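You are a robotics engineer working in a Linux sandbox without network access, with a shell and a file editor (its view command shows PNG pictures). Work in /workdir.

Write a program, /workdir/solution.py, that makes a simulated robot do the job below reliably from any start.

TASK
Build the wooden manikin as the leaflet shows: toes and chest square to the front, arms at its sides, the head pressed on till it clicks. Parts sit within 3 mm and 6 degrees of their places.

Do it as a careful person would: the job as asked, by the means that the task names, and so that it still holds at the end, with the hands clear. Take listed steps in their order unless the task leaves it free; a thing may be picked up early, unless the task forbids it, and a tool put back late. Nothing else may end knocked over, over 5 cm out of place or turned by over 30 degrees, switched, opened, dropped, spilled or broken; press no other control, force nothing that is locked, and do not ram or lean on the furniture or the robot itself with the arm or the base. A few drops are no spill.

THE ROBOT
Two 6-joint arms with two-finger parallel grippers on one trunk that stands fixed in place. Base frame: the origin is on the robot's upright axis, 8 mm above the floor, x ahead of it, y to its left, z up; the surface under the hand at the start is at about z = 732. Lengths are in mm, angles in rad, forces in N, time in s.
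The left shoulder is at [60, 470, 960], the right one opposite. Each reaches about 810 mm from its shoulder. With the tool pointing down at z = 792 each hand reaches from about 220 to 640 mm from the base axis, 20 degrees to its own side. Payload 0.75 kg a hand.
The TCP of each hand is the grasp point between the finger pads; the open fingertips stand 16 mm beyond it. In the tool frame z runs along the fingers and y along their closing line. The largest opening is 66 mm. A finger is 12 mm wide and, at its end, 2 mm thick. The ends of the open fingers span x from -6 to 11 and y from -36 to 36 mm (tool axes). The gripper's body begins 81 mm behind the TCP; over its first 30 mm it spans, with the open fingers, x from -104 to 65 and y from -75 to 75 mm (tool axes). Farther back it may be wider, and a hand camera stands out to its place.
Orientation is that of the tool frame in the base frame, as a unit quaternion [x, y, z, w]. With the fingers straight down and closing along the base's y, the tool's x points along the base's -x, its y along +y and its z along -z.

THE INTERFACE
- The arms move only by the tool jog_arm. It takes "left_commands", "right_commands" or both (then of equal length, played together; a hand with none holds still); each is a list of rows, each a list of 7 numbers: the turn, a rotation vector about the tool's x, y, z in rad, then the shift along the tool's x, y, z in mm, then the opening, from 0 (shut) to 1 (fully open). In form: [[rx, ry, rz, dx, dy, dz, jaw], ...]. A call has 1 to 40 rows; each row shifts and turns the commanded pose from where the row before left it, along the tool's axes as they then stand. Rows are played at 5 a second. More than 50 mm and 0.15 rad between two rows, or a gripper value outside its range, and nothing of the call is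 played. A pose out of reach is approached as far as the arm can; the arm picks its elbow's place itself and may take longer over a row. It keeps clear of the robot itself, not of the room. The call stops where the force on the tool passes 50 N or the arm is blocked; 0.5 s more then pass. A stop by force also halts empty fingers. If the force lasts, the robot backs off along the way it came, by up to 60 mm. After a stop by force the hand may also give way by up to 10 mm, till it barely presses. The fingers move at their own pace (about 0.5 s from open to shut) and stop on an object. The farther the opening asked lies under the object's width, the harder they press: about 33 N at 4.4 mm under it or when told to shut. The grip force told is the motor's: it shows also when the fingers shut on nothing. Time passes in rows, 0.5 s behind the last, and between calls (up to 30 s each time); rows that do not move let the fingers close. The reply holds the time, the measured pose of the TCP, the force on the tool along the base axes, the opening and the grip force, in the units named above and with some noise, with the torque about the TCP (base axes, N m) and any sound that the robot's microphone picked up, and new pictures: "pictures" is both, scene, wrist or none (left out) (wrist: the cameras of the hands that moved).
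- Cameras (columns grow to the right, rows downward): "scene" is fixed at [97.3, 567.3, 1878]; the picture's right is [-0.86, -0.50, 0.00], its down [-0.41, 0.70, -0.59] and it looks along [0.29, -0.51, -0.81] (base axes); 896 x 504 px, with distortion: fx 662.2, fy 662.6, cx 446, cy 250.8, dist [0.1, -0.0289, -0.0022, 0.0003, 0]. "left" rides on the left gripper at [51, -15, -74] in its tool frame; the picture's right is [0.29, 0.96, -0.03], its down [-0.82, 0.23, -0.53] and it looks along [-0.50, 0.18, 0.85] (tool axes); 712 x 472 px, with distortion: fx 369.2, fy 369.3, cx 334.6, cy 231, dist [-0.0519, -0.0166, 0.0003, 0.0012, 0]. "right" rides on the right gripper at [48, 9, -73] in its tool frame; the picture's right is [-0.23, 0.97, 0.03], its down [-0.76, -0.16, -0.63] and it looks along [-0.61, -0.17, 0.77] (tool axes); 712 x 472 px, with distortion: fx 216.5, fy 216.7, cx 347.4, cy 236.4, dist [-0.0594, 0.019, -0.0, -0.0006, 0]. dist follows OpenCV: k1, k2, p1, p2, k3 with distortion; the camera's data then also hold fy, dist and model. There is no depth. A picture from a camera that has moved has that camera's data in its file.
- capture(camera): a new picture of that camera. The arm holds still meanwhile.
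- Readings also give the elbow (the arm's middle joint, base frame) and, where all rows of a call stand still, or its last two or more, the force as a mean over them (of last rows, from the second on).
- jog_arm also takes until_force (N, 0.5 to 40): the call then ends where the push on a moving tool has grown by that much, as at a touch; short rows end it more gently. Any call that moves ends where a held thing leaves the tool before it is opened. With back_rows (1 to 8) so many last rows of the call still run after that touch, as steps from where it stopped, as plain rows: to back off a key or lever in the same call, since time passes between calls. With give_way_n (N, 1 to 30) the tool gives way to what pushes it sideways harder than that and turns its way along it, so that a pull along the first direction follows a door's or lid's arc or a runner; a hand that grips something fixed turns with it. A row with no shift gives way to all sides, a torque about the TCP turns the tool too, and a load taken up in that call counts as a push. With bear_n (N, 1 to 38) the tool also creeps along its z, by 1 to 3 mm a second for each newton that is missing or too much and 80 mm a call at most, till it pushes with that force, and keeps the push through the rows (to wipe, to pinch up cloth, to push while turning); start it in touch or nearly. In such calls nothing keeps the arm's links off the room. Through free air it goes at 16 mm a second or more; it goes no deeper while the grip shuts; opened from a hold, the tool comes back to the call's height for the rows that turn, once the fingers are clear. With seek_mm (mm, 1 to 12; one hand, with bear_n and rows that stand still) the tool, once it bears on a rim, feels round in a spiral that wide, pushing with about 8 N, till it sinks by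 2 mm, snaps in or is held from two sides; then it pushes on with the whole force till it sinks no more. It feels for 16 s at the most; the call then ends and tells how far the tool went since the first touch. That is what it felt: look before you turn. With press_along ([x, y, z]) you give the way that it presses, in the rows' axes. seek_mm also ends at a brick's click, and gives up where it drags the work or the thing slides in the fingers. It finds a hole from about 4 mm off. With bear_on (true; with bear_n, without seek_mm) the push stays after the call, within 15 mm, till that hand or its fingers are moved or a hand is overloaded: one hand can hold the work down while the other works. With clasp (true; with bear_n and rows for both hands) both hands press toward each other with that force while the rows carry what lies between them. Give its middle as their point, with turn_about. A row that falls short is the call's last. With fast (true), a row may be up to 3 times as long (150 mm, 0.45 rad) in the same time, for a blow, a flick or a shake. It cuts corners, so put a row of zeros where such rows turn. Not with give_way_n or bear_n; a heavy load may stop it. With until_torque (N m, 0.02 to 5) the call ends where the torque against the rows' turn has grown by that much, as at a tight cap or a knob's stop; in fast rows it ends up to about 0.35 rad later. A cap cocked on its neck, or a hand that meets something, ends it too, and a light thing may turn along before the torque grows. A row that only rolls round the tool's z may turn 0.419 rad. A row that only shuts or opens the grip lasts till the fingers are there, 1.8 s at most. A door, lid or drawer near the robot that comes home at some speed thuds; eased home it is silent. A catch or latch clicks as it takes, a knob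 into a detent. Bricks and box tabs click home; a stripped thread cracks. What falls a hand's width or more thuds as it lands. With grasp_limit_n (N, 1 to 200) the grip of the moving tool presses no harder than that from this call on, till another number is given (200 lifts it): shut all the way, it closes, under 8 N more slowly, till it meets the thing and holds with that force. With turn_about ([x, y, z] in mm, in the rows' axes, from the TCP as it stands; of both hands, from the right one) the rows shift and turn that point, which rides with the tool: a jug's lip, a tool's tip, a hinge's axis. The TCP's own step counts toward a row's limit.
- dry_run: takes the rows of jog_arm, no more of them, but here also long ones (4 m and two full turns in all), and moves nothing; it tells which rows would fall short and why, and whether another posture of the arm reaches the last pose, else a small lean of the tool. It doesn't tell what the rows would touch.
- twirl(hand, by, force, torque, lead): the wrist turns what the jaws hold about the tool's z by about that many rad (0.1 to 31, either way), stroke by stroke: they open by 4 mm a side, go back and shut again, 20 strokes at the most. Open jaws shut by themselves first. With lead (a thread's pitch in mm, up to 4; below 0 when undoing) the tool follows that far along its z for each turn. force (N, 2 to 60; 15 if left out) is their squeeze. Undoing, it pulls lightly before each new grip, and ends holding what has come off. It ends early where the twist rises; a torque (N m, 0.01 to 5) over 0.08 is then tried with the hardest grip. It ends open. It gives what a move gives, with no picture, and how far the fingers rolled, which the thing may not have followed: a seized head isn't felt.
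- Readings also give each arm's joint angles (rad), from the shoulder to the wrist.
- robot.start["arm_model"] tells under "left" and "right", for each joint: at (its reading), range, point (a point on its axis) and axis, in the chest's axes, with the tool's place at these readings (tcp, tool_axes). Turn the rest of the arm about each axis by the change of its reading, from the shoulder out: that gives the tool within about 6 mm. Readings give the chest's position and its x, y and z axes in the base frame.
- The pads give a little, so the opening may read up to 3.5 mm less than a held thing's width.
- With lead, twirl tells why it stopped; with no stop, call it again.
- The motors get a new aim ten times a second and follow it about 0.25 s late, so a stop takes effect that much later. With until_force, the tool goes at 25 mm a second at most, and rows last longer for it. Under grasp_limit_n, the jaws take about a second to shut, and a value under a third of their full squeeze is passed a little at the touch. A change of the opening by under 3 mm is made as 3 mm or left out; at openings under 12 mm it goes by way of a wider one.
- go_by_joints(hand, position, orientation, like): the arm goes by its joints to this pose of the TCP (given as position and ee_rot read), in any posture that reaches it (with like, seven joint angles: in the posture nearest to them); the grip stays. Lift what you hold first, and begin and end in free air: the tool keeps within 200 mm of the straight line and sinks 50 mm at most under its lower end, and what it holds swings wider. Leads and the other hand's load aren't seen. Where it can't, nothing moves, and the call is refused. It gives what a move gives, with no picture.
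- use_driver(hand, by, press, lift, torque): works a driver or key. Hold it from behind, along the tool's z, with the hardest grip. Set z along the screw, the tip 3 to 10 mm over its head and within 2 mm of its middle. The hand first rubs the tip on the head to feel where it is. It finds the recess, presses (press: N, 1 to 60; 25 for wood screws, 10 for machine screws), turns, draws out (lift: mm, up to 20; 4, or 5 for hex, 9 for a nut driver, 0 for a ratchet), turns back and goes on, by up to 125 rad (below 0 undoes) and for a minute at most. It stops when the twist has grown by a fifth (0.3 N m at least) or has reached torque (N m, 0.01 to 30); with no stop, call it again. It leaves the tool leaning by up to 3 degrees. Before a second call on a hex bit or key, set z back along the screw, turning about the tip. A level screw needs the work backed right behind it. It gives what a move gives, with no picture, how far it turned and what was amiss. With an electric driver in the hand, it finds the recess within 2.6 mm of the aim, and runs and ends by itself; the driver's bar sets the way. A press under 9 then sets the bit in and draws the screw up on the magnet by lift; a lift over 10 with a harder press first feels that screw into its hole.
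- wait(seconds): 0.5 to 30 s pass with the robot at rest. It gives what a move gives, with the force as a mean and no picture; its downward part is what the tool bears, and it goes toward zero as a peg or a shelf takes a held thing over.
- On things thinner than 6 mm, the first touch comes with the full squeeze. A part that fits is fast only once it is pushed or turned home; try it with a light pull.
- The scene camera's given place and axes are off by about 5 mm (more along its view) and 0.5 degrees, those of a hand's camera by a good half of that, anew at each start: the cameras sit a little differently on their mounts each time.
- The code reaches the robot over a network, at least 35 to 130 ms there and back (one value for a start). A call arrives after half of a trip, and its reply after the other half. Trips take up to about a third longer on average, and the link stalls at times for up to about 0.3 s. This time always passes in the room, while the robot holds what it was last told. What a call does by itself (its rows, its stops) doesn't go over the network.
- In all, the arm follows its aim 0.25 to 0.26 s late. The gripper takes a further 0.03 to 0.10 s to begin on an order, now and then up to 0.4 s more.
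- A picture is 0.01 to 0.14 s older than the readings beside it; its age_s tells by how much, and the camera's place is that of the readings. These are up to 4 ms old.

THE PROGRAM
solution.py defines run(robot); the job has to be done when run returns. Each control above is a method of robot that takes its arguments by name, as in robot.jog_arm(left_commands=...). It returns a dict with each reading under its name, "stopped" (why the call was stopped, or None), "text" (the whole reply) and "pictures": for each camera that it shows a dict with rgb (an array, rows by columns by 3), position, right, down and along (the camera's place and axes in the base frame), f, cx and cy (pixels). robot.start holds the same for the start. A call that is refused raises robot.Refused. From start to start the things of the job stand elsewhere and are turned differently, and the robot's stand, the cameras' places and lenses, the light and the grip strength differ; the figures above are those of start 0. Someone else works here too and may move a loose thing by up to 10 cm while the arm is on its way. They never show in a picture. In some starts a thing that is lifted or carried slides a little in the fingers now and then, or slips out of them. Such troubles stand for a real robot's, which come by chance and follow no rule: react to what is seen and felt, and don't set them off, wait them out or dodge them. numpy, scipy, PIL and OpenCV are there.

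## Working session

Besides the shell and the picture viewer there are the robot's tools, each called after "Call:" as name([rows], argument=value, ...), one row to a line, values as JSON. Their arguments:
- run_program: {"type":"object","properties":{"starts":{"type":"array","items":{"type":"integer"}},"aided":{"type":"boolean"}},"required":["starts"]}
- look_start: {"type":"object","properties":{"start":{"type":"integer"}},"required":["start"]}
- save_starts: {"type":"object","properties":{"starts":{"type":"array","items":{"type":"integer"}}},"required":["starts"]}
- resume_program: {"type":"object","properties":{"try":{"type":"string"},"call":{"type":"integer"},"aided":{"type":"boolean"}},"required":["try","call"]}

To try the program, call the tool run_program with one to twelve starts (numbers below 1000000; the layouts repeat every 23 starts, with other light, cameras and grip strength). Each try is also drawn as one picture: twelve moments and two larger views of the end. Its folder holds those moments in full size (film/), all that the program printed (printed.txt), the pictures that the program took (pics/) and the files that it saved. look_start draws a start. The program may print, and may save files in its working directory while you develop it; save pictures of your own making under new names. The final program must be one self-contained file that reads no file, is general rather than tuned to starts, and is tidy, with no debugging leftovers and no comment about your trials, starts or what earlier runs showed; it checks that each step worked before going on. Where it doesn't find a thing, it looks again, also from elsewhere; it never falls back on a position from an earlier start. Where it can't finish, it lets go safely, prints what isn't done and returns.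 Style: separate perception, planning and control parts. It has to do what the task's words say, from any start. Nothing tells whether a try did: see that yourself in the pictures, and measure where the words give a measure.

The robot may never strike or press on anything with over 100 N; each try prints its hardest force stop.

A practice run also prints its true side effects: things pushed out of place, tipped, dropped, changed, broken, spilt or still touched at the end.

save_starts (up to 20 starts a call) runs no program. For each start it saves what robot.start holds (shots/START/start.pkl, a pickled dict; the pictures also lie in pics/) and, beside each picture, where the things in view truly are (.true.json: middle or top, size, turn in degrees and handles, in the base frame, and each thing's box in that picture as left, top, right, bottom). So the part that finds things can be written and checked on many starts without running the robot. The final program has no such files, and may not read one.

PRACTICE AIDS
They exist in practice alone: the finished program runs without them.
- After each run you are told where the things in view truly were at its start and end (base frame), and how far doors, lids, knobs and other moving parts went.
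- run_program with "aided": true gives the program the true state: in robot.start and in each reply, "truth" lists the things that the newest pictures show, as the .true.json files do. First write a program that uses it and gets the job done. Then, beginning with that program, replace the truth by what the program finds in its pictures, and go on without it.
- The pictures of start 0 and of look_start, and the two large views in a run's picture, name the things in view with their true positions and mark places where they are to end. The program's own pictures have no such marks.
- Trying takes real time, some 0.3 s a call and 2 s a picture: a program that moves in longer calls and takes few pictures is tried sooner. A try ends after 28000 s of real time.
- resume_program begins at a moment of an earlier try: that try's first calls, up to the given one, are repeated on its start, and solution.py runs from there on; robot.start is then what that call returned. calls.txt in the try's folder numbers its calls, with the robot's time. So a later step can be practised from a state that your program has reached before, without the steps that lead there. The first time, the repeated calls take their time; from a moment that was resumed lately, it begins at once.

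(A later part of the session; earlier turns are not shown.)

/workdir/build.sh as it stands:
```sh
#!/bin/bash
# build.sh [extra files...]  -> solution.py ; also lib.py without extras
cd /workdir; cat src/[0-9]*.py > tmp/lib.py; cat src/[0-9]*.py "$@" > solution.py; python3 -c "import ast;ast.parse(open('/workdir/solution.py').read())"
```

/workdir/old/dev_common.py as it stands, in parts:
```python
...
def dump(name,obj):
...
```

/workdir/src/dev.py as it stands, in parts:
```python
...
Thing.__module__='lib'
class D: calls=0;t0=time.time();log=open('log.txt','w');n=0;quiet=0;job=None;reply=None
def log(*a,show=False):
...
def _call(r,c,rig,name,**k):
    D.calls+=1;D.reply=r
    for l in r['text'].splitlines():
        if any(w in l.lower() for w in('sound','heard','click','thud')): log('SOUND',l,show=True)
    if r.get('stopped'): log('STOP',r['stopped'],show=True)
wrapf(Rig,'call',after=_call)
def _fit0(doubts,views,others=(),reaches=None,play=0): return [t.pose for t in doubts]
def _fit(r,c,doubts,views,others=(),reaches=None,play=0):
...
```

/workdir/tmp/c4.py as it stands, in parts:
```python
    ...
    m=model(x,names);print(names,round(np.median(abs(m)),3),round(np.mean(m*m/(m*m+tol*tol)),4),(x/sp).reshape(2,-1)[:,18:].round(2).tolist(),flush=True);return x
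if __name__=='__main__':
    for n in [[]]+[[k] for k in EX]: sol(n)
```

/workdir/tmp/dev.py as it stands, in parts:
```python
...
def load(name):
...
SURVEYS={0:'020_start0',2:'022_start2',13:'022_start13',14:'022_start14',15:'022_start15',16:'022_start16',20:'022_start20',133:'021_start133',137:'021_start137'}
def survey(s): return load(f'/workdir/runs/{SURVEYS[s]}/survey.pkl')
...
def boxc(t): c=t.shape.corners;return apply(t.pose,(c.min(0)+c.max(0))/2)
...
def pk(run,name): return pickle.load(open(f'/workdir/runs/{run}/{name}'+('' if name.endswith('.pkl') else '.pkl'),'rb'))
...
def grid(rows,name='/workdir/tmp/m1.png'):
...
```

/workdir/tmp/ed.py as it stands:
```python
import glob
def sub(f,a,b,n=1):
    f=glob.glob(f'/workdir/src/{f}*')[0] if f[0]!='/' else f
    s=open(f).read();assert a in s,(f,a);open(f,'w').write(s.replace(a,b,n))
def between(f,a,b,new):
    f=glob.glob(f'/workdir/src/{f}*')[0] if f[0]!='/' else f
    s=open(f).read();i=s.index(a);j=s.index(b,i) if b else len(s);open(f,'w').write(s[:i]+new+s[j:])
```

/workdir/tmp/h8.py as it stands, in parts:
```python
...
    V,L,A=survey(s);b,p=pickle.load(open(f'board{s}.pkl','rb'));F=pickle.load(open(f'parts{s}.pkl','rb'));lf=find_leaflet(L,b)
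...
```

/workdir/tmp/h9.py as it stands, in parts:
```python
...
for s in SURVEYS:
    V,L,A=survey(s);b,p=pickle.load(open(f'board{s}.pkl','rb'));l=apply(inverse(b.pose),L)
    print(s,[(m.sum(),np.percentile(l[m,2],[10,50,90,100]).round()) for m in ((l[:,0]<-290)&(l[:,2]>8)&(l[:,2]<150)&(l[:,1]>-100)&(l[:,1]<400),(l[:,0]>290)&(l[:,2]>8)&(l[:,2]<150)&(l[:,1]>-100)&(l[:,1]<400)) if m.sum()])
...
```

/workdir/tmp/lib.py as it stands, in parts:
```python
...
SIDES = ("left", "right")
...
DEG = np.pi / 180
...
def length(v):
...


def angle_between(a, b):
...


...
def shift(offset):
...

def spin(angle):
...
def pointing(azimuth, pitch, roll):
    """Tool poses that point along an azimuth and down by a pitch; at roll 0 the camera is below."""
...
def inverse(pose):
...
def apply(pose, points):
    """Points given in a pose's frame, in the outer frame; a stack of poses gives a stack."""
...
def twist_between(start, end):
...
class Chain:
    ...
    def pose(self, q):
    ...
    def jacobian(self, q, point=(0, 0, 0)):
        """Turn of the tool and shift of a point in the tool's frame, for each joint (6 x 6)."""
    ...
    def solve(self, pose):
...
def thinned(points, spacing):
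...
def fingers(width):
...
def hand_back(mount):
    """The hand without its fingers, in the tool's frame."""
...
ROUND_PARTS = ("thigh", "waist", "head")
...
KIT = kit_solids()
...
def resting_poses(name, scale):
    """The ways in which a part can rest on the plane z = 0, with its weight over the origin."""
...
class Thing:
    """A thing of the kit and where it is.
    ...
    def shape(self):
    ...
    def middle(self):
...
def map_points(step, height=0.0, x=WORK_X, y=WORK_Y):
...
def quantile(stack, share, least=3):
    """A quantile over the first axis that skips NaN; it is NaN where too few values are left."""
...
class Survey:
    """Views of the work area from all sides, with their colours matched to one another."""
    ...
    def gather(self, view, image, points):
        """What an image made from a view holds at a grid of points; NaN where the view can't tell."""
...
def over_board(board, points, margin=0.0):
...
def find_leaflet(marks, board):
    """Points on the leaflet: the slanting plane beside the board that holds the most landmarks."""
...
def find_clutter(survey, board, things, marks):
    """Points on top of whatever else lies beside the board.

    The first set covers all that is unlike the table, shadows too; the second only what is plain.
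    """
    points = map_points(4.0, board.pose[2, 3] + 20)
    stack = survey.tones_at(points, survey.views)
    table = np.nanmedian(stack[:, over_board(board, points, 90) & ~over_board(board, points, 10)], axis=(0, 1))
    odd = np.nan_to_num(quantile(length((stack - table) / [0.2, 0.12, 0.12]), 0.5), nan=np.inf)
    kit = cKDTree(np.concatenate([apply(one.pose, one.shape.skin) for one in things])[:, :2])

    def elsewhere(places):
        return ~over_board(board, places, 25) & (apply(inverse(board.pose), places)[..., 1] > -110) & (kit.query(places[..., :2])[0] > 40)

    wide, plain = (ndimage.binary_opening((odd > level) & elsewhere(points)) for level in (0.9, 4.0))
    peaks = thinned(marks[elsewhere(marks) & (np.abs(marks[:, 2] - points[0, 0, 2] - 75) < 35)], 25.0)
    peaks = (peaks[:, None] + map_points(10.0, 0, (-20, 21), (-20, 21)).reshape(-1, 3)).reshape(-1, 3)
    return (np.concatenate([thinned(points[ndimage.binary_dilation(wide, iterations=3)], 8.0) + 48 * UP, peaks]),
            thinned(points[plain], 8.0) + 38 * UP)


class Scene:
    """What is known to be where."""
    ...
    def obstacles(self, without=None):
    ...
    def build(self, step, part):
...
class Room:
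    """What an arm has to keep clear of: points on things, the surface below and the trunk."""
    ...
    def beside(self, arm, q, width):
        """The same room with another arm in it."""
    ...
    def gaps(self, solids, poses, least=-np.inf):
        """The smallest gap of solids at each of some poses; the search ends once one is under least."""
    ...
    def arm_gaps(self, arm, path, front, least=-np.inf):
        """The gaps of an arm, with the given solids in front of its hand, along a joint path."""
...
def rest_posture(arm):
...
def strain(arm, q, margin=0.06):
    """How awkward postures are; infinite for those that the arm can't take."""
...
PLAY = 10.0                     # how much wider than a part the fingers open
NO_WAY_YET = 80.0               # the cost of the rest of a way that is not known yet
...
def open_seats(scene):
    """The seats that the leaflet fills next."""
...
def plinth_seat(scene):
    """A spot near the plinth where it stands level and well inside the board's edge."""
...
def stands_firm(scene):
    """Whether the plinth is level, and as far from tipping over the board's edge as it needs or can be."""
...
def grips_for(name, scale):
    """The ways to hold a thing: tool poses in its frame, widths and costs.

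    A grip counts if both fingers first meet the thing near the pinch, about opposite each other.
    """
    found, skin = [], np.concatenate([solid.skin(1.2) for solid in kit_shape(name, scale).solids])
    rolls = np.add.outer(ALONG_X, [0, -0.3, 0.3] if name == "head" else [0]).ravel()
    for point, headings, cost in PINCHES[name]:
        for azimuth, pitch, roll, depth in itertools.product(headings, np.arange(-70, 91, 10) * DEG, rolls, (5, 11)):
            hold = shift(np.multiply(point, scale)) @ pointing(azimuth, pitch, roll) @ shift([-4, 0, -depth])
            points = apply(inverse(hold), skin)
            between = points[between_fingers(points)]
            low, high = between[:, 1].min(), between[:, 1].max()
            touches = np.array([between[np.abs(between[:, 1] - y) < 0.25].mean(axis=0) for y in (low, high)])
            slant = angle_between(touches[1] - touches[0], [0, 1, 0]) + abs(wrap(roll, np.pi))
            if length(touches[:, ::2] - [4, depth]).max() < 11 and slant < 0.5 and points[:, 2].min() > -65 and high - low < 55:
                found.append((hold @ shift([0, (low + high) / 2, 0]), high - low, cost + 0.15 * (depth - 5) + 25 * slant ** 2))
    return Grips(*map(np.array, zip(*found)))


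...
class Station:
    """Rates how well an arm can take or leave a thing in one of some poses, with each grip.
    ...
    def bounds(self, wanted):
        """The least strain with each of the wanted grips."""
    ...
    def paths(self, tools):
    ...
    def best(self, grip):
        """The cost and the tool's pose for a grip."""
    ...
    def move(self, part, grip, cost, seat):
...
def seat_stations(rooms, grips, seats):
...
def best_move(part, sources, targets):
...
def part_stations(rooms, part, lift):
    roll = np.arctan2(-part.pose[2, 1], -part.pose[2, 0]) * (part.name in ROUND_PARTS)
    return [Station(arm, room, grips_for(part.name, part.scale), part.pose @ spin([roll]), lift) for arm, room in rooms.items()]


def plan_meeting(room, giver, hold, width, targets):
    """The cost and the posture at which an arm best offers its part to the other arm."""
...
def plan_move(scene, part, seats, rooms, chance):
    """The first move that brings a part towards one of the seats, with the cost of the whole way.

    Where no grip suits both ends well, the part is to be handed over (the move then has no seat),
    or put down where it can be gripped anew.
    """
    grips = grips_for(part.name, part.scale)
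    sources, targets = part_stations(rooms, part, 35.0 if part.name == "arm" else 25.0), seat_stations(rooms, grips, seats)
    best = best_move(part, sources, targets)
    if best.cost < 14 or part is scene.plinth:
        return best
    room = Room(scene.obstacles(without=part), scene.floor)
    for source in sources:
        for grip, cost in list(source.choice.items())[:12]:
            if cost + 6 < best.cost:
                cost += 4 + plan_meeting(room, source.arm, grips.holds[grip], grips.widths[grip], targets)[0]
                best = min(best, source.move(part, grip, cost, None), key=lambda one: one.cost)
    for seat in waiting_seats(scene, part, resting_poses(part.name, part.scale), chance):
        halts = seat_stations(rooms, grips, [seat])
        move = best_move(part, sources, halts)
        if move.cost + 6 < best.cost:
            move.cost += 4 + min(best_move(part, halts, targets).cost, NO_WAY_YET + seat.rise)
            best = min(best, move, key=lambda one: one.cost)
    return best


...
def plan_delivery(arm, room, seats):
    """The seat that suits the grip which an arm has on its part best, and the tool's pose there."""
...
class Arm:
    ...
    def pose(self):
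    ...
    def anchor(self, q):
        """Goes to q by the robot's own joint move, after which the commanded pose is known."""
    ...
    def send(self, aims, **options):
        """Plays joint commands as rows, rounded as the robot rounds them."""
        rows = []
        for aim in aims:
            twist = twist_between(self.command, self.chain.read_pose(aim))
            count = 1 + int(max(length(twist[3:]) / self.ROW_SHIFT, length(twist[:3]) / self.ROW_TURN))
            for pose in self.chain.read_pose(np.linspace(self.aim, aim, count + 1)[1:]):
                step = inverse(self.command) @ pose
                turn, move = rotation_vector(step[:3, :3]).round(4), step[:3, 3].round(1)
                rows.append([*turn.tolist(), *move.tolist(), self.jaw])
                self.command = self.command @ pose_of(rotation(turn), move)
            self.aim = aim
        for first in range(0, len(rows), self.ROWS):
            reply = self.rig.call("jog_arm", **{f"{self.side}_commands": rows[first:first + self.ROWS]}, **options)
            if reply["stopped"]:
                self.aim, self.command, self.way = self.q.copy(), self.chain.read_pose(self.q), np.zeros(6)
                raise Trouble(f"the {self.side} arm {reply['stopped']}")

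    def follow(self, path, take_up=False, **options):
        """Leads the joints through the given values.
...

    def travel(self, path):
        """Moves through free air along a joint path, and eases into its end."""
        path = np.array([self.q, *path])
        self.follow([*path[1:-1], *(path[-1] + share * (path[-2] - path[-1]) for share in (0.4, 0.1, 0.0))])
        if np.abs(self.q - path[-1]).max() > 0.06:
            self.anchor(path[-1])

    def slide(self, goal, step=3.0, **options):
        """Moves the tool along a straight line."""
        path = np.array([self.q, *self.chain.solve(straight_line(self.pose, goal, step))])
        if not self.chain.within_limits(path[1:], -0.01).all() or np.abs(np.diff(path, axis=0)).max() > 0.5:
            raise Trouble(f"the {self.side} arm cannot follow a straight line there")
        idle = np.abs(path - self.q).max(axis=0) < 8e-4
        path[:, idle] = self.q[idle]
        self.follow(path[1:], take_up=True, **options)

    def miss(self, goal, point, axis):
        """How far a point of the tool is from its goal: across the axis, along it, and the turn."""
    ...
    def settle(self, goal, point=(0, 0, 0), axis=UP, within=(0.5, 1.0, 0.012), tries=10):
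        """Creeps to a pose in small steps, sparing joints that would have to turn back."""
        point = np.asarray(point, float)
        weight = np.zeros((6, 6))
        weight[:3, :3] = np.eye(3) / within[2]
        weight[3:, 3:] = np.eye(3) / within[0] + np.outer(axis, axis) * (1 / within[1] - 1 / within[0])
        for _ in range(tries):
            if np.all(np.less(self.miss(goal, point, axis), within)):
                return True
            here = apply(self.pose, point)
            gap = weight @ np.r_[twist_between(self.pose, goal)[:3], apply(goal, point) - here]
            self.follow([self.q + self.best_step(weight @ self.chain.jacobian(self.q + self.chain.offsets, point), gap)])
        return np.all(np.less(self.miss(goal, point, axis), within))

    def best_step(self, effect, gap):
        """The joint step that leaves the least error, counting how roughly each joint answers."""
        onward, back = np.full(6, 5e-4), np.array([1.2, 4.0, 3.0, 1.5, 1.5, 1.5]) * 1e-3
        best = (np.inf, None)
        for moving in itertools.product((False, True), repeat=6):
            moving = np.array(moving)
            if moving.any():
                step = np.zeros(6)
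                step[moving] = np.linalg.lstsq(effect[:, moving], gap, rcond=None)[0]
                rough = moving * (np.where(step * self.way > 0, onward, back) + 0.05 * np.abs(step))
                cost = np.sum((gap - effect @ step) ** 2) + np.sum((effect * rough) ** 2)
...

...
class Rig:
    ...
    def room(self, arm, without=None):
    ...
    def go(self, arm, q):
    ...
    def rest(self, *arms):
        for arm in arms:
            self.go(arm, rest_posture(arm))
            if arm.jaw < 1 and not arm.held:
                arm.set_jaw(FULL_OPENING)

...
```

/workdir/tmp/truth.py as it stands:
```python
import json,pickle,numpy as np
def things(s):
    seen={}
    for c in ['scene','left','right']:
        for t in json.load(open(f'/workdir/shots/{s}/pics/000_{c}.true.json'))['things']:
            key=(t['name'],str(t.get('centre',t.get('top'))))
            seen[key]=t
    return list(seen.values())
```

```bash
cd /workdir/tmp && cat > e.py <<'E'
from ed import *
sub('50','''            count = 1 + int(max(length(twist[3:]) / self.ROW_SHIFT, length(twist[:3]) / self.ROW_TURN))
''','''            size = max(length(twist[3:]) / self.ROW_SHIFT, length(twist[:3]) / self.ROW_TURN)
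            count = 1 + int(size / (3 if options.get("fast") else 1))
''')
between('50','    def travel','    def slide','''    def travel(self, path):
        """Moves through free air along a joint path, slowly at its ends and corners."""
        path = np.array([self.q, *path])
        bends = angle_between(path[1:-1] - path[:-2], path[2:] - path[1:-1])
        places = []
        for start, end in itertools.pairwise([0, *1 + np.flatnonzero(bends > 0.3), len(path) - 1]):
            shares = np.linspace(0, 1, 4 + int((end - start) / (2.5 if self.held else 4.0)))[1:]
            places += list(start + (end - start) * shares ** 2 * (3 - 2 * shares))
        self.follow(np.array([np.interp(places, np.arange(len(path)), joint) for joint in path.T]).T, fast=True)
        if np.abs(self.q - path[-1]).max() > 0.06:
            self.anchor(path[-1])

''')
between('50','        for _ in range(tries):\n            if np.all','    def best_step','''        for attempt in range(tries):
            if np.all(self.miss(goal, point, axis) < np.multiply(within, 1 + 0.13 * attempt)):
                break
            gap = weight @ np.r_[twist_between(self.pose, goal)[:3], apply(goal, point) - apply(self.pose, point)]
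            self.follow([self.q + self.best_step(weight @ self.chain.jacobian(self.q + self.chain.offsets, point), gap)])

''')
sub('50','''            self.go(arm, rest_posture(arm))
''','''            if np.abs(arm.q - rest_posture(arm)).max() > 0.04:
                self.go(arm, rest_posture(arm))
                arm.anchor(rest_posture(arm))
''')
sub('42',"and high - low < 55:","and high - low < widest:")
sub('42',"    rolls = np.add","    widest = 18 if name == \"arm\" else 55\n    rolls = np.add")
sub('dev',"    D.calls+=1;D.reply=r\n","""    D.calls+=1
    if 'time_s' in r:
        D.reply=r;a=rig.arms['right_commands' in k or k.get('hand')=='right'];f=sys._getframe(2);st=[]
        while f: st.append(f.f_code.co_name);f=f.f_back
        pickle.dump((D.calls,r['time_s'],time.time()-D.t0,[s for s in st if s!='g'][:7],a.side,a.q,a.aim,a.way,a.force,r[a.side+'_wrist_torque'],a.width,a.pose),D.trace);D.trace.flush()
""")
sub('dev',"job=None;","trace=open('trace.pkl','wb');job=None;")
E
python3 e.py; cd ..; ./build.sh src/dev.py; cd tmp; python3 -c "
from truth import things
for t in things(5): print({k:v for k,v in t.items() if k in('name','centre','size','yaw','tilt')})
"; cat > h7.py <<'E'
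from dev import *
from truth import things
import copy
J0=pk('026_start0','ck214')
class FArm:
    def __init__(s,side,chain,mount): s.side,s.chain,s.mount=side,chain,mount;s.q=rest_posture(s);s.front=fingers(66)
def truth_scene(s):
    T=things(s);B=[t for t in T if 'board' in t['name']][0];k=max(B['size'])/500;out=[];ch=np.random.default_rng(s)
    for t in T:
        n=t['name'].replace('manikin ','').split()[0]
        if n in KIT:
            o=Thing(n,k,spin(t['yaw']*DEG))
            if t['tilt']>30:
                o.pose=spin(ch.uniform(0,7))@min(resting_poses(n,k),key=lambda p:abs(np.arccos(p[2,2])-t['tilt']*DEG))
            o.pose=shift(t['centre']-boxc(o))@o.pose;out.append(o)
    def frame(T):
        t=[t for t in T if 'leaflet' in t['name']];return shift(t[0]['centre'])@spin(t[0]['yaw']*DEG) if t else None
    b,p=[[o for o in out if o.name==n][0] for n in('board','plinth')];F=frame(T)
    M=b.pose@inverse(J0.scene.board.pose) if F is None else F@inverse(shift([809,-140,865])@spin(-96*DEG))
    sc=Scene(b,p,apply(M,J0.scene.fixed[~over_board(J0.scene.board,J0.scene.fixed,3)]));sc.loose=[o for o in out if o not in(b,p)]
    return sc,[FArm(a.side,a.chain,a.mount) for a in J0.rig.arms]
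def old_scene(s):
    V,L,A=survey(s);b,p=pickle.load(open(f'board{s}.pkl','rb'));F=pickle.load(open(f'parts{s}.pkl','rb'))
    sc=Scene(b,p,find_leaflet(L,b));sc.loose=F;sc.clutter=find_clutter(Survey(V),b,[p]+F,L);return sc,[FArm(h,*A[h]) for h in SIDES]
def get(s):
    if '_' in s: j=pk(s,'scene');return j.scene,[FArm(a.side,a.chain,a.mount) for a in j.rig.arms]
    return old_scene(int(s)) if int(s) in SURVEYS else truth_scene(int(s))
def plan_all(s,sc,arms):
    ch=np.random.default_rng(0);out=[];t0=time.time()
    def rooms(part): return {a:Room(sc.obstacles(part),sc.floor).beside(arms[1-i],arms[1-i].q,66) for i,a in enumerate(arms)}
    def do(m):
        p=m.part;a=m.arm;pick=p.pose@m.hold
        if m.cost==np.inf:
            out.append(f'{p.name}:NONE@{p.middle[:2].round()}z{p.pose[2,2]:.1f}');seat=open_seats(sc)[0]
            if p is sc.plinth: return
            p.pose=seat.frame()@seat.ways[0]
        elif m.seat is None:
            R=Room(sc.obstacles(p),sc.floor);T=seat_stations(rooms(p),grips_for(p.name,p.scale),open_seats(sc));c,q=plan_meeting(R,a,m.hold,m.width,T)
            out.append(f'{p.name[:2]}:{a.side[0]}{m.cost:.0f}(w{m.width:.0f}>hand)'+'!'*sc.cramped);p.pose=a.chain.pose(q)@inverse(m.hold);o=arms[1-arms.index(a)]
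            return do(best_move(p,part_stations({o:R.beside(a,q,m.width)},p,0.),T))
        else:
            a.held,a.pose,a.width=p,pick,m.width;seat,tool=plan_delivery(a,rooms(p)[a],[m.seat]);p.pose=tool@inverse(m.hold)
            out.append(f'{p.name[:2]}:{a.side[0]}{m.cost:.0f}'+('' if seat.step else f'(w{m.width:.0f}>{"post" if seat.rise else "up" if p.pose[2,2]>.9 else "lie"})')+'!'*sc.cramped)
        if seat.step: sc.build(seat.step,p)
    if not stands_firm(sc): do(plan_move(sc,sc.plinth,[plinth_seat(sc)],rooms(sc.plinth),ch))
    while (seats:=open_seats(sc)) and len(out)<22:
        P=[p for p in sc.loose if p.name==seats[0].step.name]
        if not P: sc.build(seats[0].step,Thing(seats[0].step.name,sc.board.scale,seats[0].frame()@seats[0].ways[0]));out.append('-');continue
        for sc.cramped in (False,True):
            m=max([plan_move(sc,p,seats,rooms(p),ch) for p in P],key=lambda m:m.cost if m.cost<NO_WAY_YET else -m.cost)
            if m.cost<np.inf: break
        do(m)
    print(s,*out,round(time.time()-t0),'s',flush=True)
if __name__=='__main__':
    for s in sys.argv[1:]: plan_all(s,*get(s))
E
(timeout 560 python3 h7.py 0 1 2 3 4 5 6 7 8 9 10 11 12 > o1.txt 2>&1 &  timeout 560 python3 h7.py 13 14 15 16 17 133 19 20 21 137 > o2.txt 2>&1; wait); cat o1.txt o2.txt
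```

```text
{'name': 'manikin plinth', 'centre': [339.0, -64.0, 813.0], 'size': [121.0, 121.0, 143.0], 'yaw': 41.0, 'tilt': 0}
{'name': 'manikin shin', 'centre': [362.0, 229.0, 759.0], 'size': [16.0, 38.0, 54.0], 'yaw': -19.0, 'tilt': 0}
{'name': 'manikin thigh', 'centre': [313.0, 113.0, 770.0], 'size': [21.0, 21.0, 56.0], 'yaw': 27.0, 'tilt': 0}
{'name': 'manikin shin', 'centre': [585.0, -254.0, 759.0], 'size': [16.0, 38.0, 54.0], 'yaw': -163.0, 'tilt': 0}
{'name': 'manikin thigh', 'centre': [593.0, -196.0, 760.0], 'size': [21.0, 21.0, 56.0], 'yaw': -85.0, 'tilt': 0}
{'name': 'hip block', 'centre': [530.0, 84.0, 794.0], 'size': [47.0, 29.0, 104.0], 'yaw': -103.0, 'tilt': 0}
{'name': 'waist ball', 'centre': [527.0, -247.0, 749.0], 'size': [21.0, 21.0, 15.0], 'yaw': -81.0, 'tilt': 0}
{'name': 'chest block', 'centre': [389.0, -170.0, 765.0], 'size': [64.0, 27.0, 47.0], 'yaw': -165.0, 'tilt': 0}
{'name': 'manikin arm', 'centre': [491.0, 173.0, 807.0], 'size': [28.0, 14.0, 113.0], 'yaw': -85.0, 'tilt': 3}
{'name': 'manikin arm', 'centre': [505.0, -211.0, 807.0], 'size': [28.0, 14.0, 113.0], 'yaw': -85.0, 'tilt': 3}
{'name': 'manikin head', 'centre': [489.0, -89.0, 752.0], 'size': [25.0, 25.0, 43.0], 'yaw': 50.0, 'tilt': 76}
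{'name': 'manikin board', 'centre': [421.0, -38.0, 798.0], 'size': [486.0, 262.0, 132.0], 'yaw': -85.0, 'tilt': 0}
{'name': 'teal t-shirt', 'centre': [615.0, -442.0, 769.0]}
{'name': 'shirt basket', 'centre': [614.0, -453.0, 764.0], 'size': [245.0, 202.0, 63.0], 'yaw': -85.0, 'tilt': 0}
0 sh:l2 sh:r1 th:l2 th:r0 hi:l6 wa:l6 ch:l7 ar:l11(w15>hand) ar:r4 ar:r4 he:r0 14 s
1 pl:r0(w27>up) sh:r4 sh:l8 th:r1 th:r1 hi:r8 waist:NONE@[ 507. -251.]z1.0 ch:l4 ar:l13(w15>post) ar:l6 ar:r14(w15>post) ar:r4 head:NONE@[ 556. -155.]z0.2 26 s
2 pl:r0(w28>up) sh:r14(w16>hand) sh:l4 sh:r8 th:l1 th:r0 hi:r5 wa:r3 ch:r3 ar:l26(w15>post) ar:l18(w12>hand) ar:r5 ar:r1 he:r0 37 s
3 pl:r0(w27>up) sh:r1 sh:r6 th:r0 th:r0 hi:r11 waist:NONE@[489.  54.]z1.0 ch:r0 ar:r8 ar:r1 head:NONE@[ 495. -313.]z0.2 16 s
4 pl:r0(w28>up) sh:r3 sh:r1 th:l0 th:r0 hi:l8 waist:NONE@[ 355. -299.]z1.0 ch:r0 ar:l7(w15>post) ar:l1 ar:r1 he:r0 18 s
5 sh:r3 sh:l7 th:r0 th:r1 hi:l9 waist:NONE@[ 527. -247.]z1.0 ch:r0 ar:l10(w14>post) ar:l5 ar:r1 head:NONE@[492. -92.]z0.2 23 s
6 pl:r0(w29>up) sh:l6(w18>up) sh:r2 sh:r8(w18>up) sh:l4 th:l2 th:r0 hi:l7 waist:NONE@[461. 172.]z1.0 ch:r1 ar:l12(w16>hand) ar:r4 ar:r13(w13>lie) ar:l6 head:NONE@[ 547. -106.]z0.2 65 s
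7 sh:l5(w18>up) sh:r1 sh:r13 th:l0 th:r0 hi:r9 waist:NONE@[ 525. -274.]z1.0 ch:l0 ar:l7 ar:r11(w16>post) ar:r6 head:NONE@[ 527. -174.]z0.2 35 s
8 sh:r1 sh:l1 th:l0 th:r0 hi:l10 waist:NONE@[272.  57.]z1.0 ch:l1 ar:l2 ar:r1 head:NONE@[ 426. -174.]z0.2 8 s
9 sh:r1 sh:r6 th:r0 th:r1 hi:l14 waist:NONE@[ 407. -230.]z1.0 ch:r1 ar:l3 ar:r1 head:NONE@[ 479. -103.]z0.2 14 s
10 sh:r8(w17>up) sh:r1 sh:r2 th:r2 th:r1 hi:l10 waist:NONE@[ 377. -309.]z1.0 ch:r0 ar:l10(w15>hand) ar:r3 ar:r9(w12>lie) ar:l2 head:NONE@[ 603. -249.]z0.2 33 s
11 sh:l4 sh:r2 th:r0 th:r0 hi:r7 waist:NONE@[ 421. -253.]z1.0 ch:r0 ar:r11(w13>lie) ar:r3 ar:r1 head:NONE@[ 502. -274.]z0.2 26 s
12 pl:r0(w28>up) sh:r1 sh:l1 th:l1 th:r0 hi:l11 waist:NONE@[522.  74.]z1.0 ch:l1 ar:l6 ar:r4 head:NONE@[ 512. -196.]z0.2 14 s
13 pl:r0(w26>up) sh:r2 sh:r2 th:r1 thigh:NONE@[646. 122.]z1.0 hi:r4 wa:r9 ch:r0 ar:r1 ar:l87(w14>lie) ar:r86(w14>lie) ar:r86(w14>lie) ar:r9(w14>post) ar:r2 he:r3 33 s
14 pl:l0(w27>up) sh:r3 sh:l5 th:r1 th:l1 hi:r5 wa:r4 ch:r1 ar:l5 ar:r4 he:r2 11 s
15 pl:r0(w25>up) sh:r1 sh:l16(w23>hand)! sh:r2! th:l2 th:r0 hi:l6 wa:l13(w20>up) wa:r4 ch:l7 ar:r1 ar:l17(w14>lie) ar:r10 he:r4 44 s
16 pl:r0(w27>up) sh:r2 sh:r1 th:r0 th:r0 hi:r6 wa:r3 ch:l8 ar:r12 ar:r1 he:r0 11 s
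17 sh:r2 sh:l3 th:l0 th:r1 hi:l7 waist:NONE@[352. 101.]z1.0 ch:l2 ar:l8 ar:r1 head:NONE@[ 523. -198.]z0.2 11 s
133 pl:r0(w27>up) sh:r2 sh:r95(w16>lie) sh:r13(w16>up) sh:r2 th:r0 th:l6! hi:l5 wa:r7 ch:r0 ar:r13(w12>lie) ar:r3 ar:r3 he:r0 36 s
19 pl:r0(w27>up) sh:l3 sh:r3 th:l0 th:r0 hi:r8 waist:NONE@[ 555. -339.]z1.0 ch:r1 ar:l11(w15>post) ar:l5 ar:r1 head:NONE@[ 478. -203.]z0.2 25 s
Traceback (most recent call last):
  File "/workdir/tmp/h7.py", line 55, in <module>
    for s in sys.argv[1:]: plan_all(s,*get(s))
                           ~~~~~~~~^^^^^^^^^^^
  File "/workdir/tmp/h7.py", line 52, in plan_all
    do(m)
    ~~^^^
  File "/workdir/tmp/h7.py", line 42, in do
    a.held,a.pose,a.width=p,pick,m.width;seat,tool=plan_delivery(a,rooms(p)[a],[m.seat]);p.pose=tool@inverse(m.hold)
                                         ^^^^^^^^^
TypeError: cannot unpack non-iterable NoneType object
```

```bash
cd /workdir/tmp && sed -i "s/o.pose=shift(t\['centre'\]-boxc(o))@o.pose;/o.pose=shift(t['centre']-boxc(o)-UP*8.5*k*(n=='board'))@o.pose;/; s/;seat,tool=plan_delivery(a,rooms(p)\[a\],\[m.seat\]);/;dl=plan_delivery(a,rooms(p)[a],[m.seat]);assert dl,(out,p.name,m.cost,m.width,m.seat.point);seat,tool=dl;/" h7.py
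(timeout 560 python3 h7.py 1 3 4 5 6 7 8 > o1.txt 2>&1 &  timeout 560 python3 h7.py 9 10 11 12 17 19 21 137 20 > o2.txt 2>&1; wait); cat o1.txt o2.txt | grep -v '^  '; cat h8.py
```

```text
1 pl:r0(w27>up) sh:r4 sh:l8 th:r1 th:r1 hi:r5 wa:r3 ch:l4 ar:l12(w15>post) ar:l6 ar:r13(w15>post) ar:r3 he:r2 23 s
3 pl:r0(w27>up) sh:r1 sh:r6 th:r0 th:r0 hi:r6 wa:r6 ch:r0 ar:r5 ar:r1 he:r2 15 s
4 pl:r0(w28>up) sh:r2 sh:r1 th:l0 th:r0 hi:l6 wa:r3 ch:r0 ar:l7(w15>post) ar:l1 ar:r1 he:r0 17 s
5 sh:r3 sh:l7 th:r0 th:r1 hi:l6 wa:r4 ch:r0 ar:l10(w14>post) ar:l5 ar:r1 he:r3 21 s
6 pl:r0(w29>up) sh:l6(w18>up) sh:r2 sh:r8(w18>up) sh:l4 th:l2 th:r0 hi:l4 wa:l6 ch:r1 ar:l12(w16>hand) ar:r3 ar:r13(w18>post) ar:r3 he:r2 66 s
7 sh:l5(w18>up) sh:r1 sh:r13 th:l0 th:r0 hi:r6 wa:r4 ch:l0 ar:l7 ar:r11(w16>post) ar:r6 he:r3 34 s
8 sh:r1 sh:l1 th:l0 th:r0 hi:l5 wa:r3 ch:l1 ar:l2 ar:r1 he:r4 6 s
9 sh:r1 sh:r6 th:r0 th:r1 hi:l7 wa:r5 ch:r1 ar:l3 ar:r1 he:r2 12 s
10 sh:r9(w17>up) sh:r2 sh:r2 th:r2 th:r1 hi:l7 wa:r4 ch:r0 ar:l10(w15>hand) ar:r3 ar:r10(w15>post) ar:r4 he:r8 30 s
11 sh:l4 sh:r2 th:r0 th:r0 hi:r5 wa:r3 ch:r0 ar:r10(w13>lie) ar:r2 ar:r1 he:r4 22 s
12 pl:r0(w28>up) sh:r1 sh:l1 th:l1 th:r0 hi:l7 wa:l5 ch:l1 ar:l5 ar:r4 he:r2 13 s
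17 sh:r2 sh:l3 th:l0 th:r1 hi:l5 wa:l5 ch:l2 ar:l8 ar:r1 he:r5 10 s
19 pl:l0(w27>up) sh:l3 sh:r3 th:l0 th:r0 hi:r5 wa:r3 ch:r1 ar:l11(w15>post) ar:l5 ar:r1 he:r6 24 s
21 sh:r3 sh:r3 th:r0 th:l0 hi:l5 wa:r4 ch:r1 ar:l3 ar:r1 he:r4 11 s
137 pl:r0(w25>up) sh:r2 sh:r1 th:l0 th:r0 hi:l18 wa:r4 ch:r11(w34>hand) ch:l1 ar:r3 ar:r2 he:r5 14 s
Traceback (most recent call last):
AssertionError: (['sh:r5', 'sh:l2', 'th:l0', 'th:r1', 'hi:l4'], 'waist', np.float64(14.79186087523145), np.float64(22.134021067246948), (np.float64(-81.94146972716982), np.float64(-94.42454393839346), 10.0))
from h7 import *
for s,n,xy in [(13,'thigh',(646,122)),(13,'arm',(580,122)),(15,'shin',(632,119)),(20,'chest',(615,-179)),(137,'hip',(609,35))]:
    V,L,A=survey(s);b,p=pickle.load(open(f'board{s}.pkl','rb'));F=pickle.load(open(f'parts{s}.pkl','rb'));lf=find_leaflet(L,b)
    cl=find_clutter(Survey(V),b,[p]+F);sc=Scene(b,p,F,np.r_[lf,cl]);arms=[FArm(h,*A[h]) for h in SIDES]
    t=min([f for f in F if f.name==n],key=lambda f:length(f.middle[:2]-xy))
    rooms={a:Room(np.r_[sc.obstacles(t),arm_points(arms[1-i])],sc.floor) for i,a in enumerate(arms)}
    print(s,n,'x',t.pose[:3,0],'z',t.pose[:3,2],'onboard',apply(inverse(b.pose),t.middle))
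    for st in part_stations(rooms,t,25):
        ok=np.flatnonzero(np.isfinite(st.bounds(st.grips.costs<99)));R=[]
        if not len(ok): print('  ',st.arm.side,'unreachable');continue
        kinds={'leaf':lf,'clut':cl,'fixed':sc.fixed[len(lf)+len(cl):],**{o.name+str(i):apply(o.pose,o.shape.skin) for i,o in enumerate(sc.things[1:]) if o is not t}}
        rs={k:Room(v,lambda p:0) for k,v in kinds.items()};rs['floor']=Room(np.zeros((1,3)),sc.floor)
        G=[(st.room.arm_gaps(st.arm,st.paths(st.tools[g])[0],fingers(round(st.grips.widths[g]+PLAY))).min(),g) for g in ok]
        for gap,g in sorted(G)[::-1][:3]:
            d={k:r.arm_gaps(st.arm,st.paths(st.tools[g])[0],fingers(round(st.grips.widths[g]+PLAY))).min().round(1) for k,r in rs.items()}
            print('  ',st.arm.side,len(ok),'w',st.grips.widths[g].round(),'dir',st.tools[g,0,:3,2],'x',st.tools[g,0,2,0].round(1),{k:float(v) for k,v in d.items() if v<1},[round(st.room.gaps([o],st.arm.chain.pose(st.paths(st.tools[g])[0])).min()) for o in fingers(round(st.grips.widths[g]+PLAY))+hand_back(st.arm.mount)])
```

```bash
cd /workdir/tmp && cat > e.py <<'E'
from ed import *
sub('42','''    roll = np.arctan2(-part.pose[2, 1], -part.pose[2, 0]) * (part.name in ROUND_PARTS)
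    return [Station(arm, room, grips_for(part.name, part.scale), part.pose @ spin([roll]), lift) for arm, room in rooms.items()]
''','''    if part.name in ROUND_PARTS:
        part.pose = part.pose @ spin(np.arctan2(-part.pose[2, 1], -part.pose[2, 0]))
    return [Station(arm, room, grips_for(part.name, part.scale), part.pose[None], lift) for arm, room in rooms.items()]
''')
sub('42','''        if move.cost + 6 < best.cost:
            move.cost += 4 + min(''','''        move.cost += 4 if seat.ways[0, 2, 2] > 0.98 else 9
        if move.cost + 2 < best.cost:
            move.cost += min(''')
E
python3 e.py; ../build.sh src/dev.py; cat > h8.py <<'E'
from h7 import *
s,n=sys.argv[1:3];xy=[float(a) for a in sys.argv[3:5]]
sc,arms=get(s);sc.cramped=True
t=min([f for f in sc.loose if f.name==n],key=lambda f:length(f.middle[:2]-xy))
rooms={a:Room(sc.obstacles(t),sc.floor).beside(arms[1-i],arms[1-i].q,66) for i,a in enumerate(arms)}
print(s,n,'x',t.pose[:3,0],'z',t.pose[:3,2],'onboard',apply(inverse(sc.board.pose),t.middle),[(o.name,o.middle.round()) for o in sc.loose if length(o.middle-t.middle)<160])
for st in part_stations(rooms,t,25):
    ok=np.flatnonzero(np.isfinite(st.bounds(st.grips.costs<99)));R=[]
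    if not len(ok): print('  ',st.arm.side,'unreachable');continue
    ob=over_board(sc.board,sc.fixed,3)
    kinds={'leaf':sc.fixed[~ob],'clut':sc.clutter[1],'fixed':sc.fixed[ob],**{o.name+str(i):apply(o.pose,o.shape.skin) for i,o in enumerate(sc.things[1:]) if o is not t}}
    rs={k:Room(v,lambda p:0) for k,v in kinds.items() if len(v)};rs['floor']=Room(np.zeros((1,3)),sc.floor)
    G=[(st.room.arm_gaps(st.arm,st.paths(st.tools[g])[0],fingers(round(st.grips.widths[g]+PLAY))).min(),g) for g in ok]
    for gap,g in sorted(G)[::-1][:4]:
        d={k:r.arm_gaps(st.arm,st.paths(st.tools[g])[0],fingers(round(st.grips.widths[g]+PLAY))).min().round(1) for k,r in rs.items()}
        print('  ',st.arm.side,len(ok),'w',st.grips.widths[g].round(),'dir',st.tools[g,0,:3,2],'x',st.tools[g,0,2,0].round(1),{k:float(v) for k,v in d.items() if v<3},[round(st.room.gaps([o],st.arm.chain.pose(st.paths(st.tools[g])[0])).min()) for o in fingers(round(st.grips.widths[g]+PLAY))+hand_back(st.arm.mount)])
E
python3 h8.py 13 thigh 646 122; timeout 300 python3 h7.py 20
```

```text
13 thigh x [ 1.   0.1 -0. ] z [0. 0. 1.] onboard [-206.    156.86   32.34] [('thigh', array([646., 122., 765.])), ('arm', array([575., 128., 855.]))]
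   left 69 w 20.0 dir [ 0.39 -0.66 -0.64] x -0.8 {'clut': -6.7, 'fixed': 1.2, 'arm7': -3.0} [9, 10, -3, 26, 17, 30, -7]
   left 69 w 20.0 dir [ 0.94  0.02 -0.35] x -0.9 {'clut': -0.6, 'fixed': -4.3, 'arm7': -7.1} [3, 6, -7, 0, -1, 29, 3]
   left 69 w 20.0 dir [ 0.21 -0.74 -0.64] x -0.8 {'clut': -7.1} [10, 16, 9, 30, 25, 30, -7]
   left 69 w 20.0 dir [ 0.94  0.02 -0.35] x -0.9 {'clut': -0.6, 'fixed': -4.9, 'arm7': -7.6, 'floor': -9.1} [5, 6, -8, -4, 0, 18, -9]
   right unreachable
20 sh:r5 sh:l2 th:l0 th:r1 hi:l4 wa:l15(w22>up) wa:r5 ch:r6! ar:l10(w15>hand) ar:r3 ar:r10(w15>hand) ar:l4 he:r6 28 s
```

View /workdir/shots/13/pics/000_scene.png

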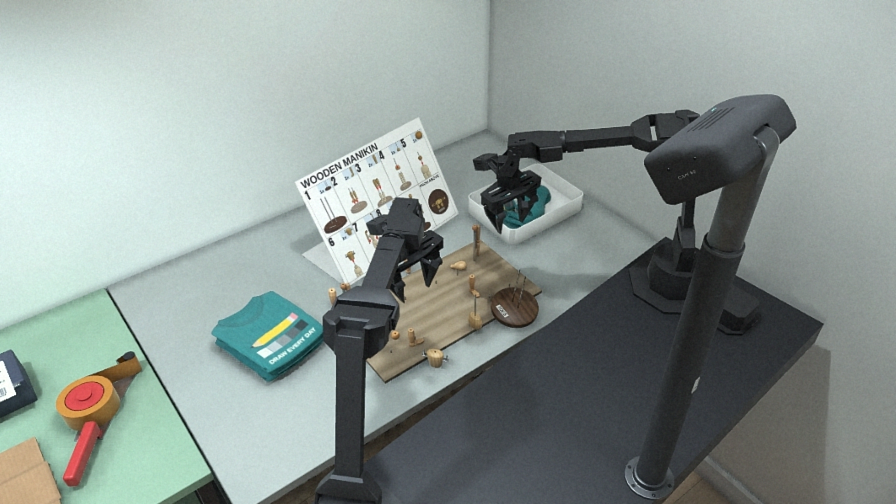

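```bash
cd /workdir/tmp && cat > h10.py <<'E'
from h7 import *
rows=[]
for s in sys.argv[1:]:
    sc,arms=get(s);V=survey(int(s))[0];S=Survey(V);row=[]
    for z in(20,55):
        P=map_points(1.,sc.board.pose[2,3]+z,(500,800),(60,360));im=np.nan_to_num(quantile(np.array([S.gather(v,v.rgb,P) for v in V]),.5)).astype(np.uint8)[...,::-1].copy()
        for C,c in((sc.clutter[0],(255,0,0)),(sc.clutter[1],(0,0,255)),(sc.fixed,(0,0,0))):
            for p in C: cv2.circle(im,(int(p[1]-60),int(p[0]-500)),0 if c[0] else 1,c)
        row.append(im)
    rows+=row
grid([rows])
E
python3 h10.py 13 15
```

```text
(no output)
```

View /workdir/tmp/m1.png

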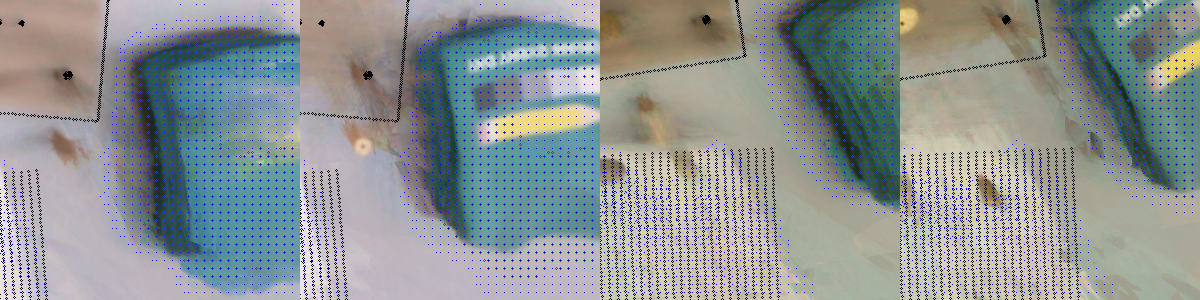

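```bash
cd /workdir/tmp && cat > e.py <<'E'
from ed import *
sub('34',"thinned(points[plain], 8.0)","thinned(points[ndimage.binary_erosion(plain, iterations=4)], 8.0)")
E
python3 e.py; ../build.sh src/dev.py; timeout 300 python3 h7.py 13;  python3 h8.py 13 thigh 646 122; ls ../old | head -30; grep -l -i "click\|thud" ../runs/*/printed.txt | head; grep -h -i "click\|thud\|sound" ../runs/*/printed.txt | sort | uniq -c | head; grep -h -i "left the tool" ../runs/*/printed.txt | head -3
```

```text
13 pl:r0(w26>up) sh:r2 sh:r2 th:r1 thigh:NONE@[646. 122.]z1.0 hi:r4 wa:r9 ch:r0 ar:r1 ar:l92(w14>lie) ar:r91(w14>lie) ar:r91(w14>lie) ar:r9(w14>post) ar:r2 he:r3 33 s
13 thigh x [ 1.   0.1 -0. ] z [0. 0. 1.] onboard [-206.    156.86   32.34] [('thigh', array([646., 122., 765.])), ('arm', array([575., 128., 855.]))]
   left 69 w 20.0 dir [ 0.39 -0.66 -0.64] x -0.8 {'clut': -5.0, 'fixed': 1.2, 'arm7': -3.0} [17, 10, -3, 26, 17, 30, -5]
   left 69 w 20.0 dir [ 0.39 -0.66 -0.64] x -0.8 {'clut': -5.0, 'fixed': -3.0, 'arm7': -5.1} [18, 10, -5, 26, 17, 30, -5]
   left 69 w 20.0 dir [ 0.94  0.02 -0.35] x -0.9 {'fixed': -4.3, 'arm7': -7.1} [3, 6, -7, 0, -1, 29, 3]
   left 69 w 20.0 dir [ 0.21 -0.74 -0.64] x -0.8 {'clut': -7.1} [20, 19, 9, 30, 30, 30, -7]
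   right unreachable
dev_common.py
e1.py
e10.py
e11.py
e2.py
e3.py
e4.py
e5.py
e6.py
e7.py
e8.py
e9.py
x_base.py
hip the right arm stopped in row 37 (right hand): the held thing left the tool; the commanded pose is now the measured one
```

```bash
cd /workdir/tmp && cat > e.py <<'E'
from h7 import *
sc,arms=get('13');a=arms[0];c=a.chain;print(c.upper,c.fore,c.tool,c.crank,c.low,c.high,c.shoulder,c.offsets)
for az in(-75,-60,-45,-30,0,15):
  for p in(40,45,50,55):
    q=c.solve(shift([646,122,779])@pointing(az*DEG,p*DEG,0)@shift([-4,0,-5]));print(az,p,q,strain(a,q))
E
python3 e.py
```

```text
305.86312298150614 299.97993266216986 199.8185176604011 0.19608992767043776 [-3.05 -1.82  0.03 -3.05 -1.83 -3.05] [3.05 1.22 3.11 3.05 2.2  3.05] [ 59.9 469.9 960. ] [ 0.02 -0.    0.   -0.02  0.02 -0.01]
-75 40 [-0.37  1.18  0.75 -0.93  0.86  1.48] inf
-75 45 [-0.38  1.2   0.66 -0.77  0.9   1.34] inf
-75 50 [-0.4   1.24  0.54 -0.63  0.98  1.2 ] inf
-75 55 [-0.42  1.35  0.29 -0.49  1.13  1.04] inf
-60 40 [-0.42  1.05  1.03 -1.02  0.54  1.43] 1.563991671379359
-60 45 [-0.43  1.06  0.95 -0.79  0.59  1.2 ] 1.2427819144532308
-60 50 [-0.44  1.09  0.85 -0.59  0.68  1.01] 1.0260235425484403
-60 55 [-0.46  1.13  0.72 -0.44  0.79  0.86] 1.4367113535198064
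-45 40 [-0.48  0.98  1.17 -1.02  0.26  1.24] 2.416604163025797
-45 45 [-0.49  0.99  1.09 -0.62  0.34  0.85] 1.8724079320753582
-45 50 [-0.5   1.02  0.99 -0.39  0.47  0.62] 1.3829170055155044
-45 55 [-0.5   1.06  0.87 -0.26  0.62  0.49] 0.9968089997454848
-30 40 [-0.56  0.96  1.21  0.18  0.08 -0.15] inf
-30 45 [-0.56  0.97  1.13  0.08  0.23 -0.05] inf
-30 50 [-0.56  1.    1.03  0.05  0.39 -0.03] 1.5647330811990974
-30 55 [-0.56  1.04  0.91  0.04  0.56 -0.02] 1.0527766727226018
0 40 [-0.7   1.06  1.01  1.06  0.57 -1.42] 1.5108460237880896
0 45 [-0.68  1.07  0.93  0.84  0.62 -1.2 ] 1.1984415499266698
0 50 [-0.67  1.1   0.83  0.65  0.7  -1.02] 1.0720553476350307
0 55 [-0.65  1.14  0.7   0.5   0.82 -0.86] 1.5803040837477262
15 40 [-0.74  1.2   0.7   0.96  0.89 -1.46] inf
15 45 [-0.73  1.22  0.62  0.82  0.94 -1.32] inf
15 50 [-0.71  1.27  0.48  0.68  1.02 -1.18] inf
15 55 [-0.69   nan   nan   nan   nan   nan] inf
```

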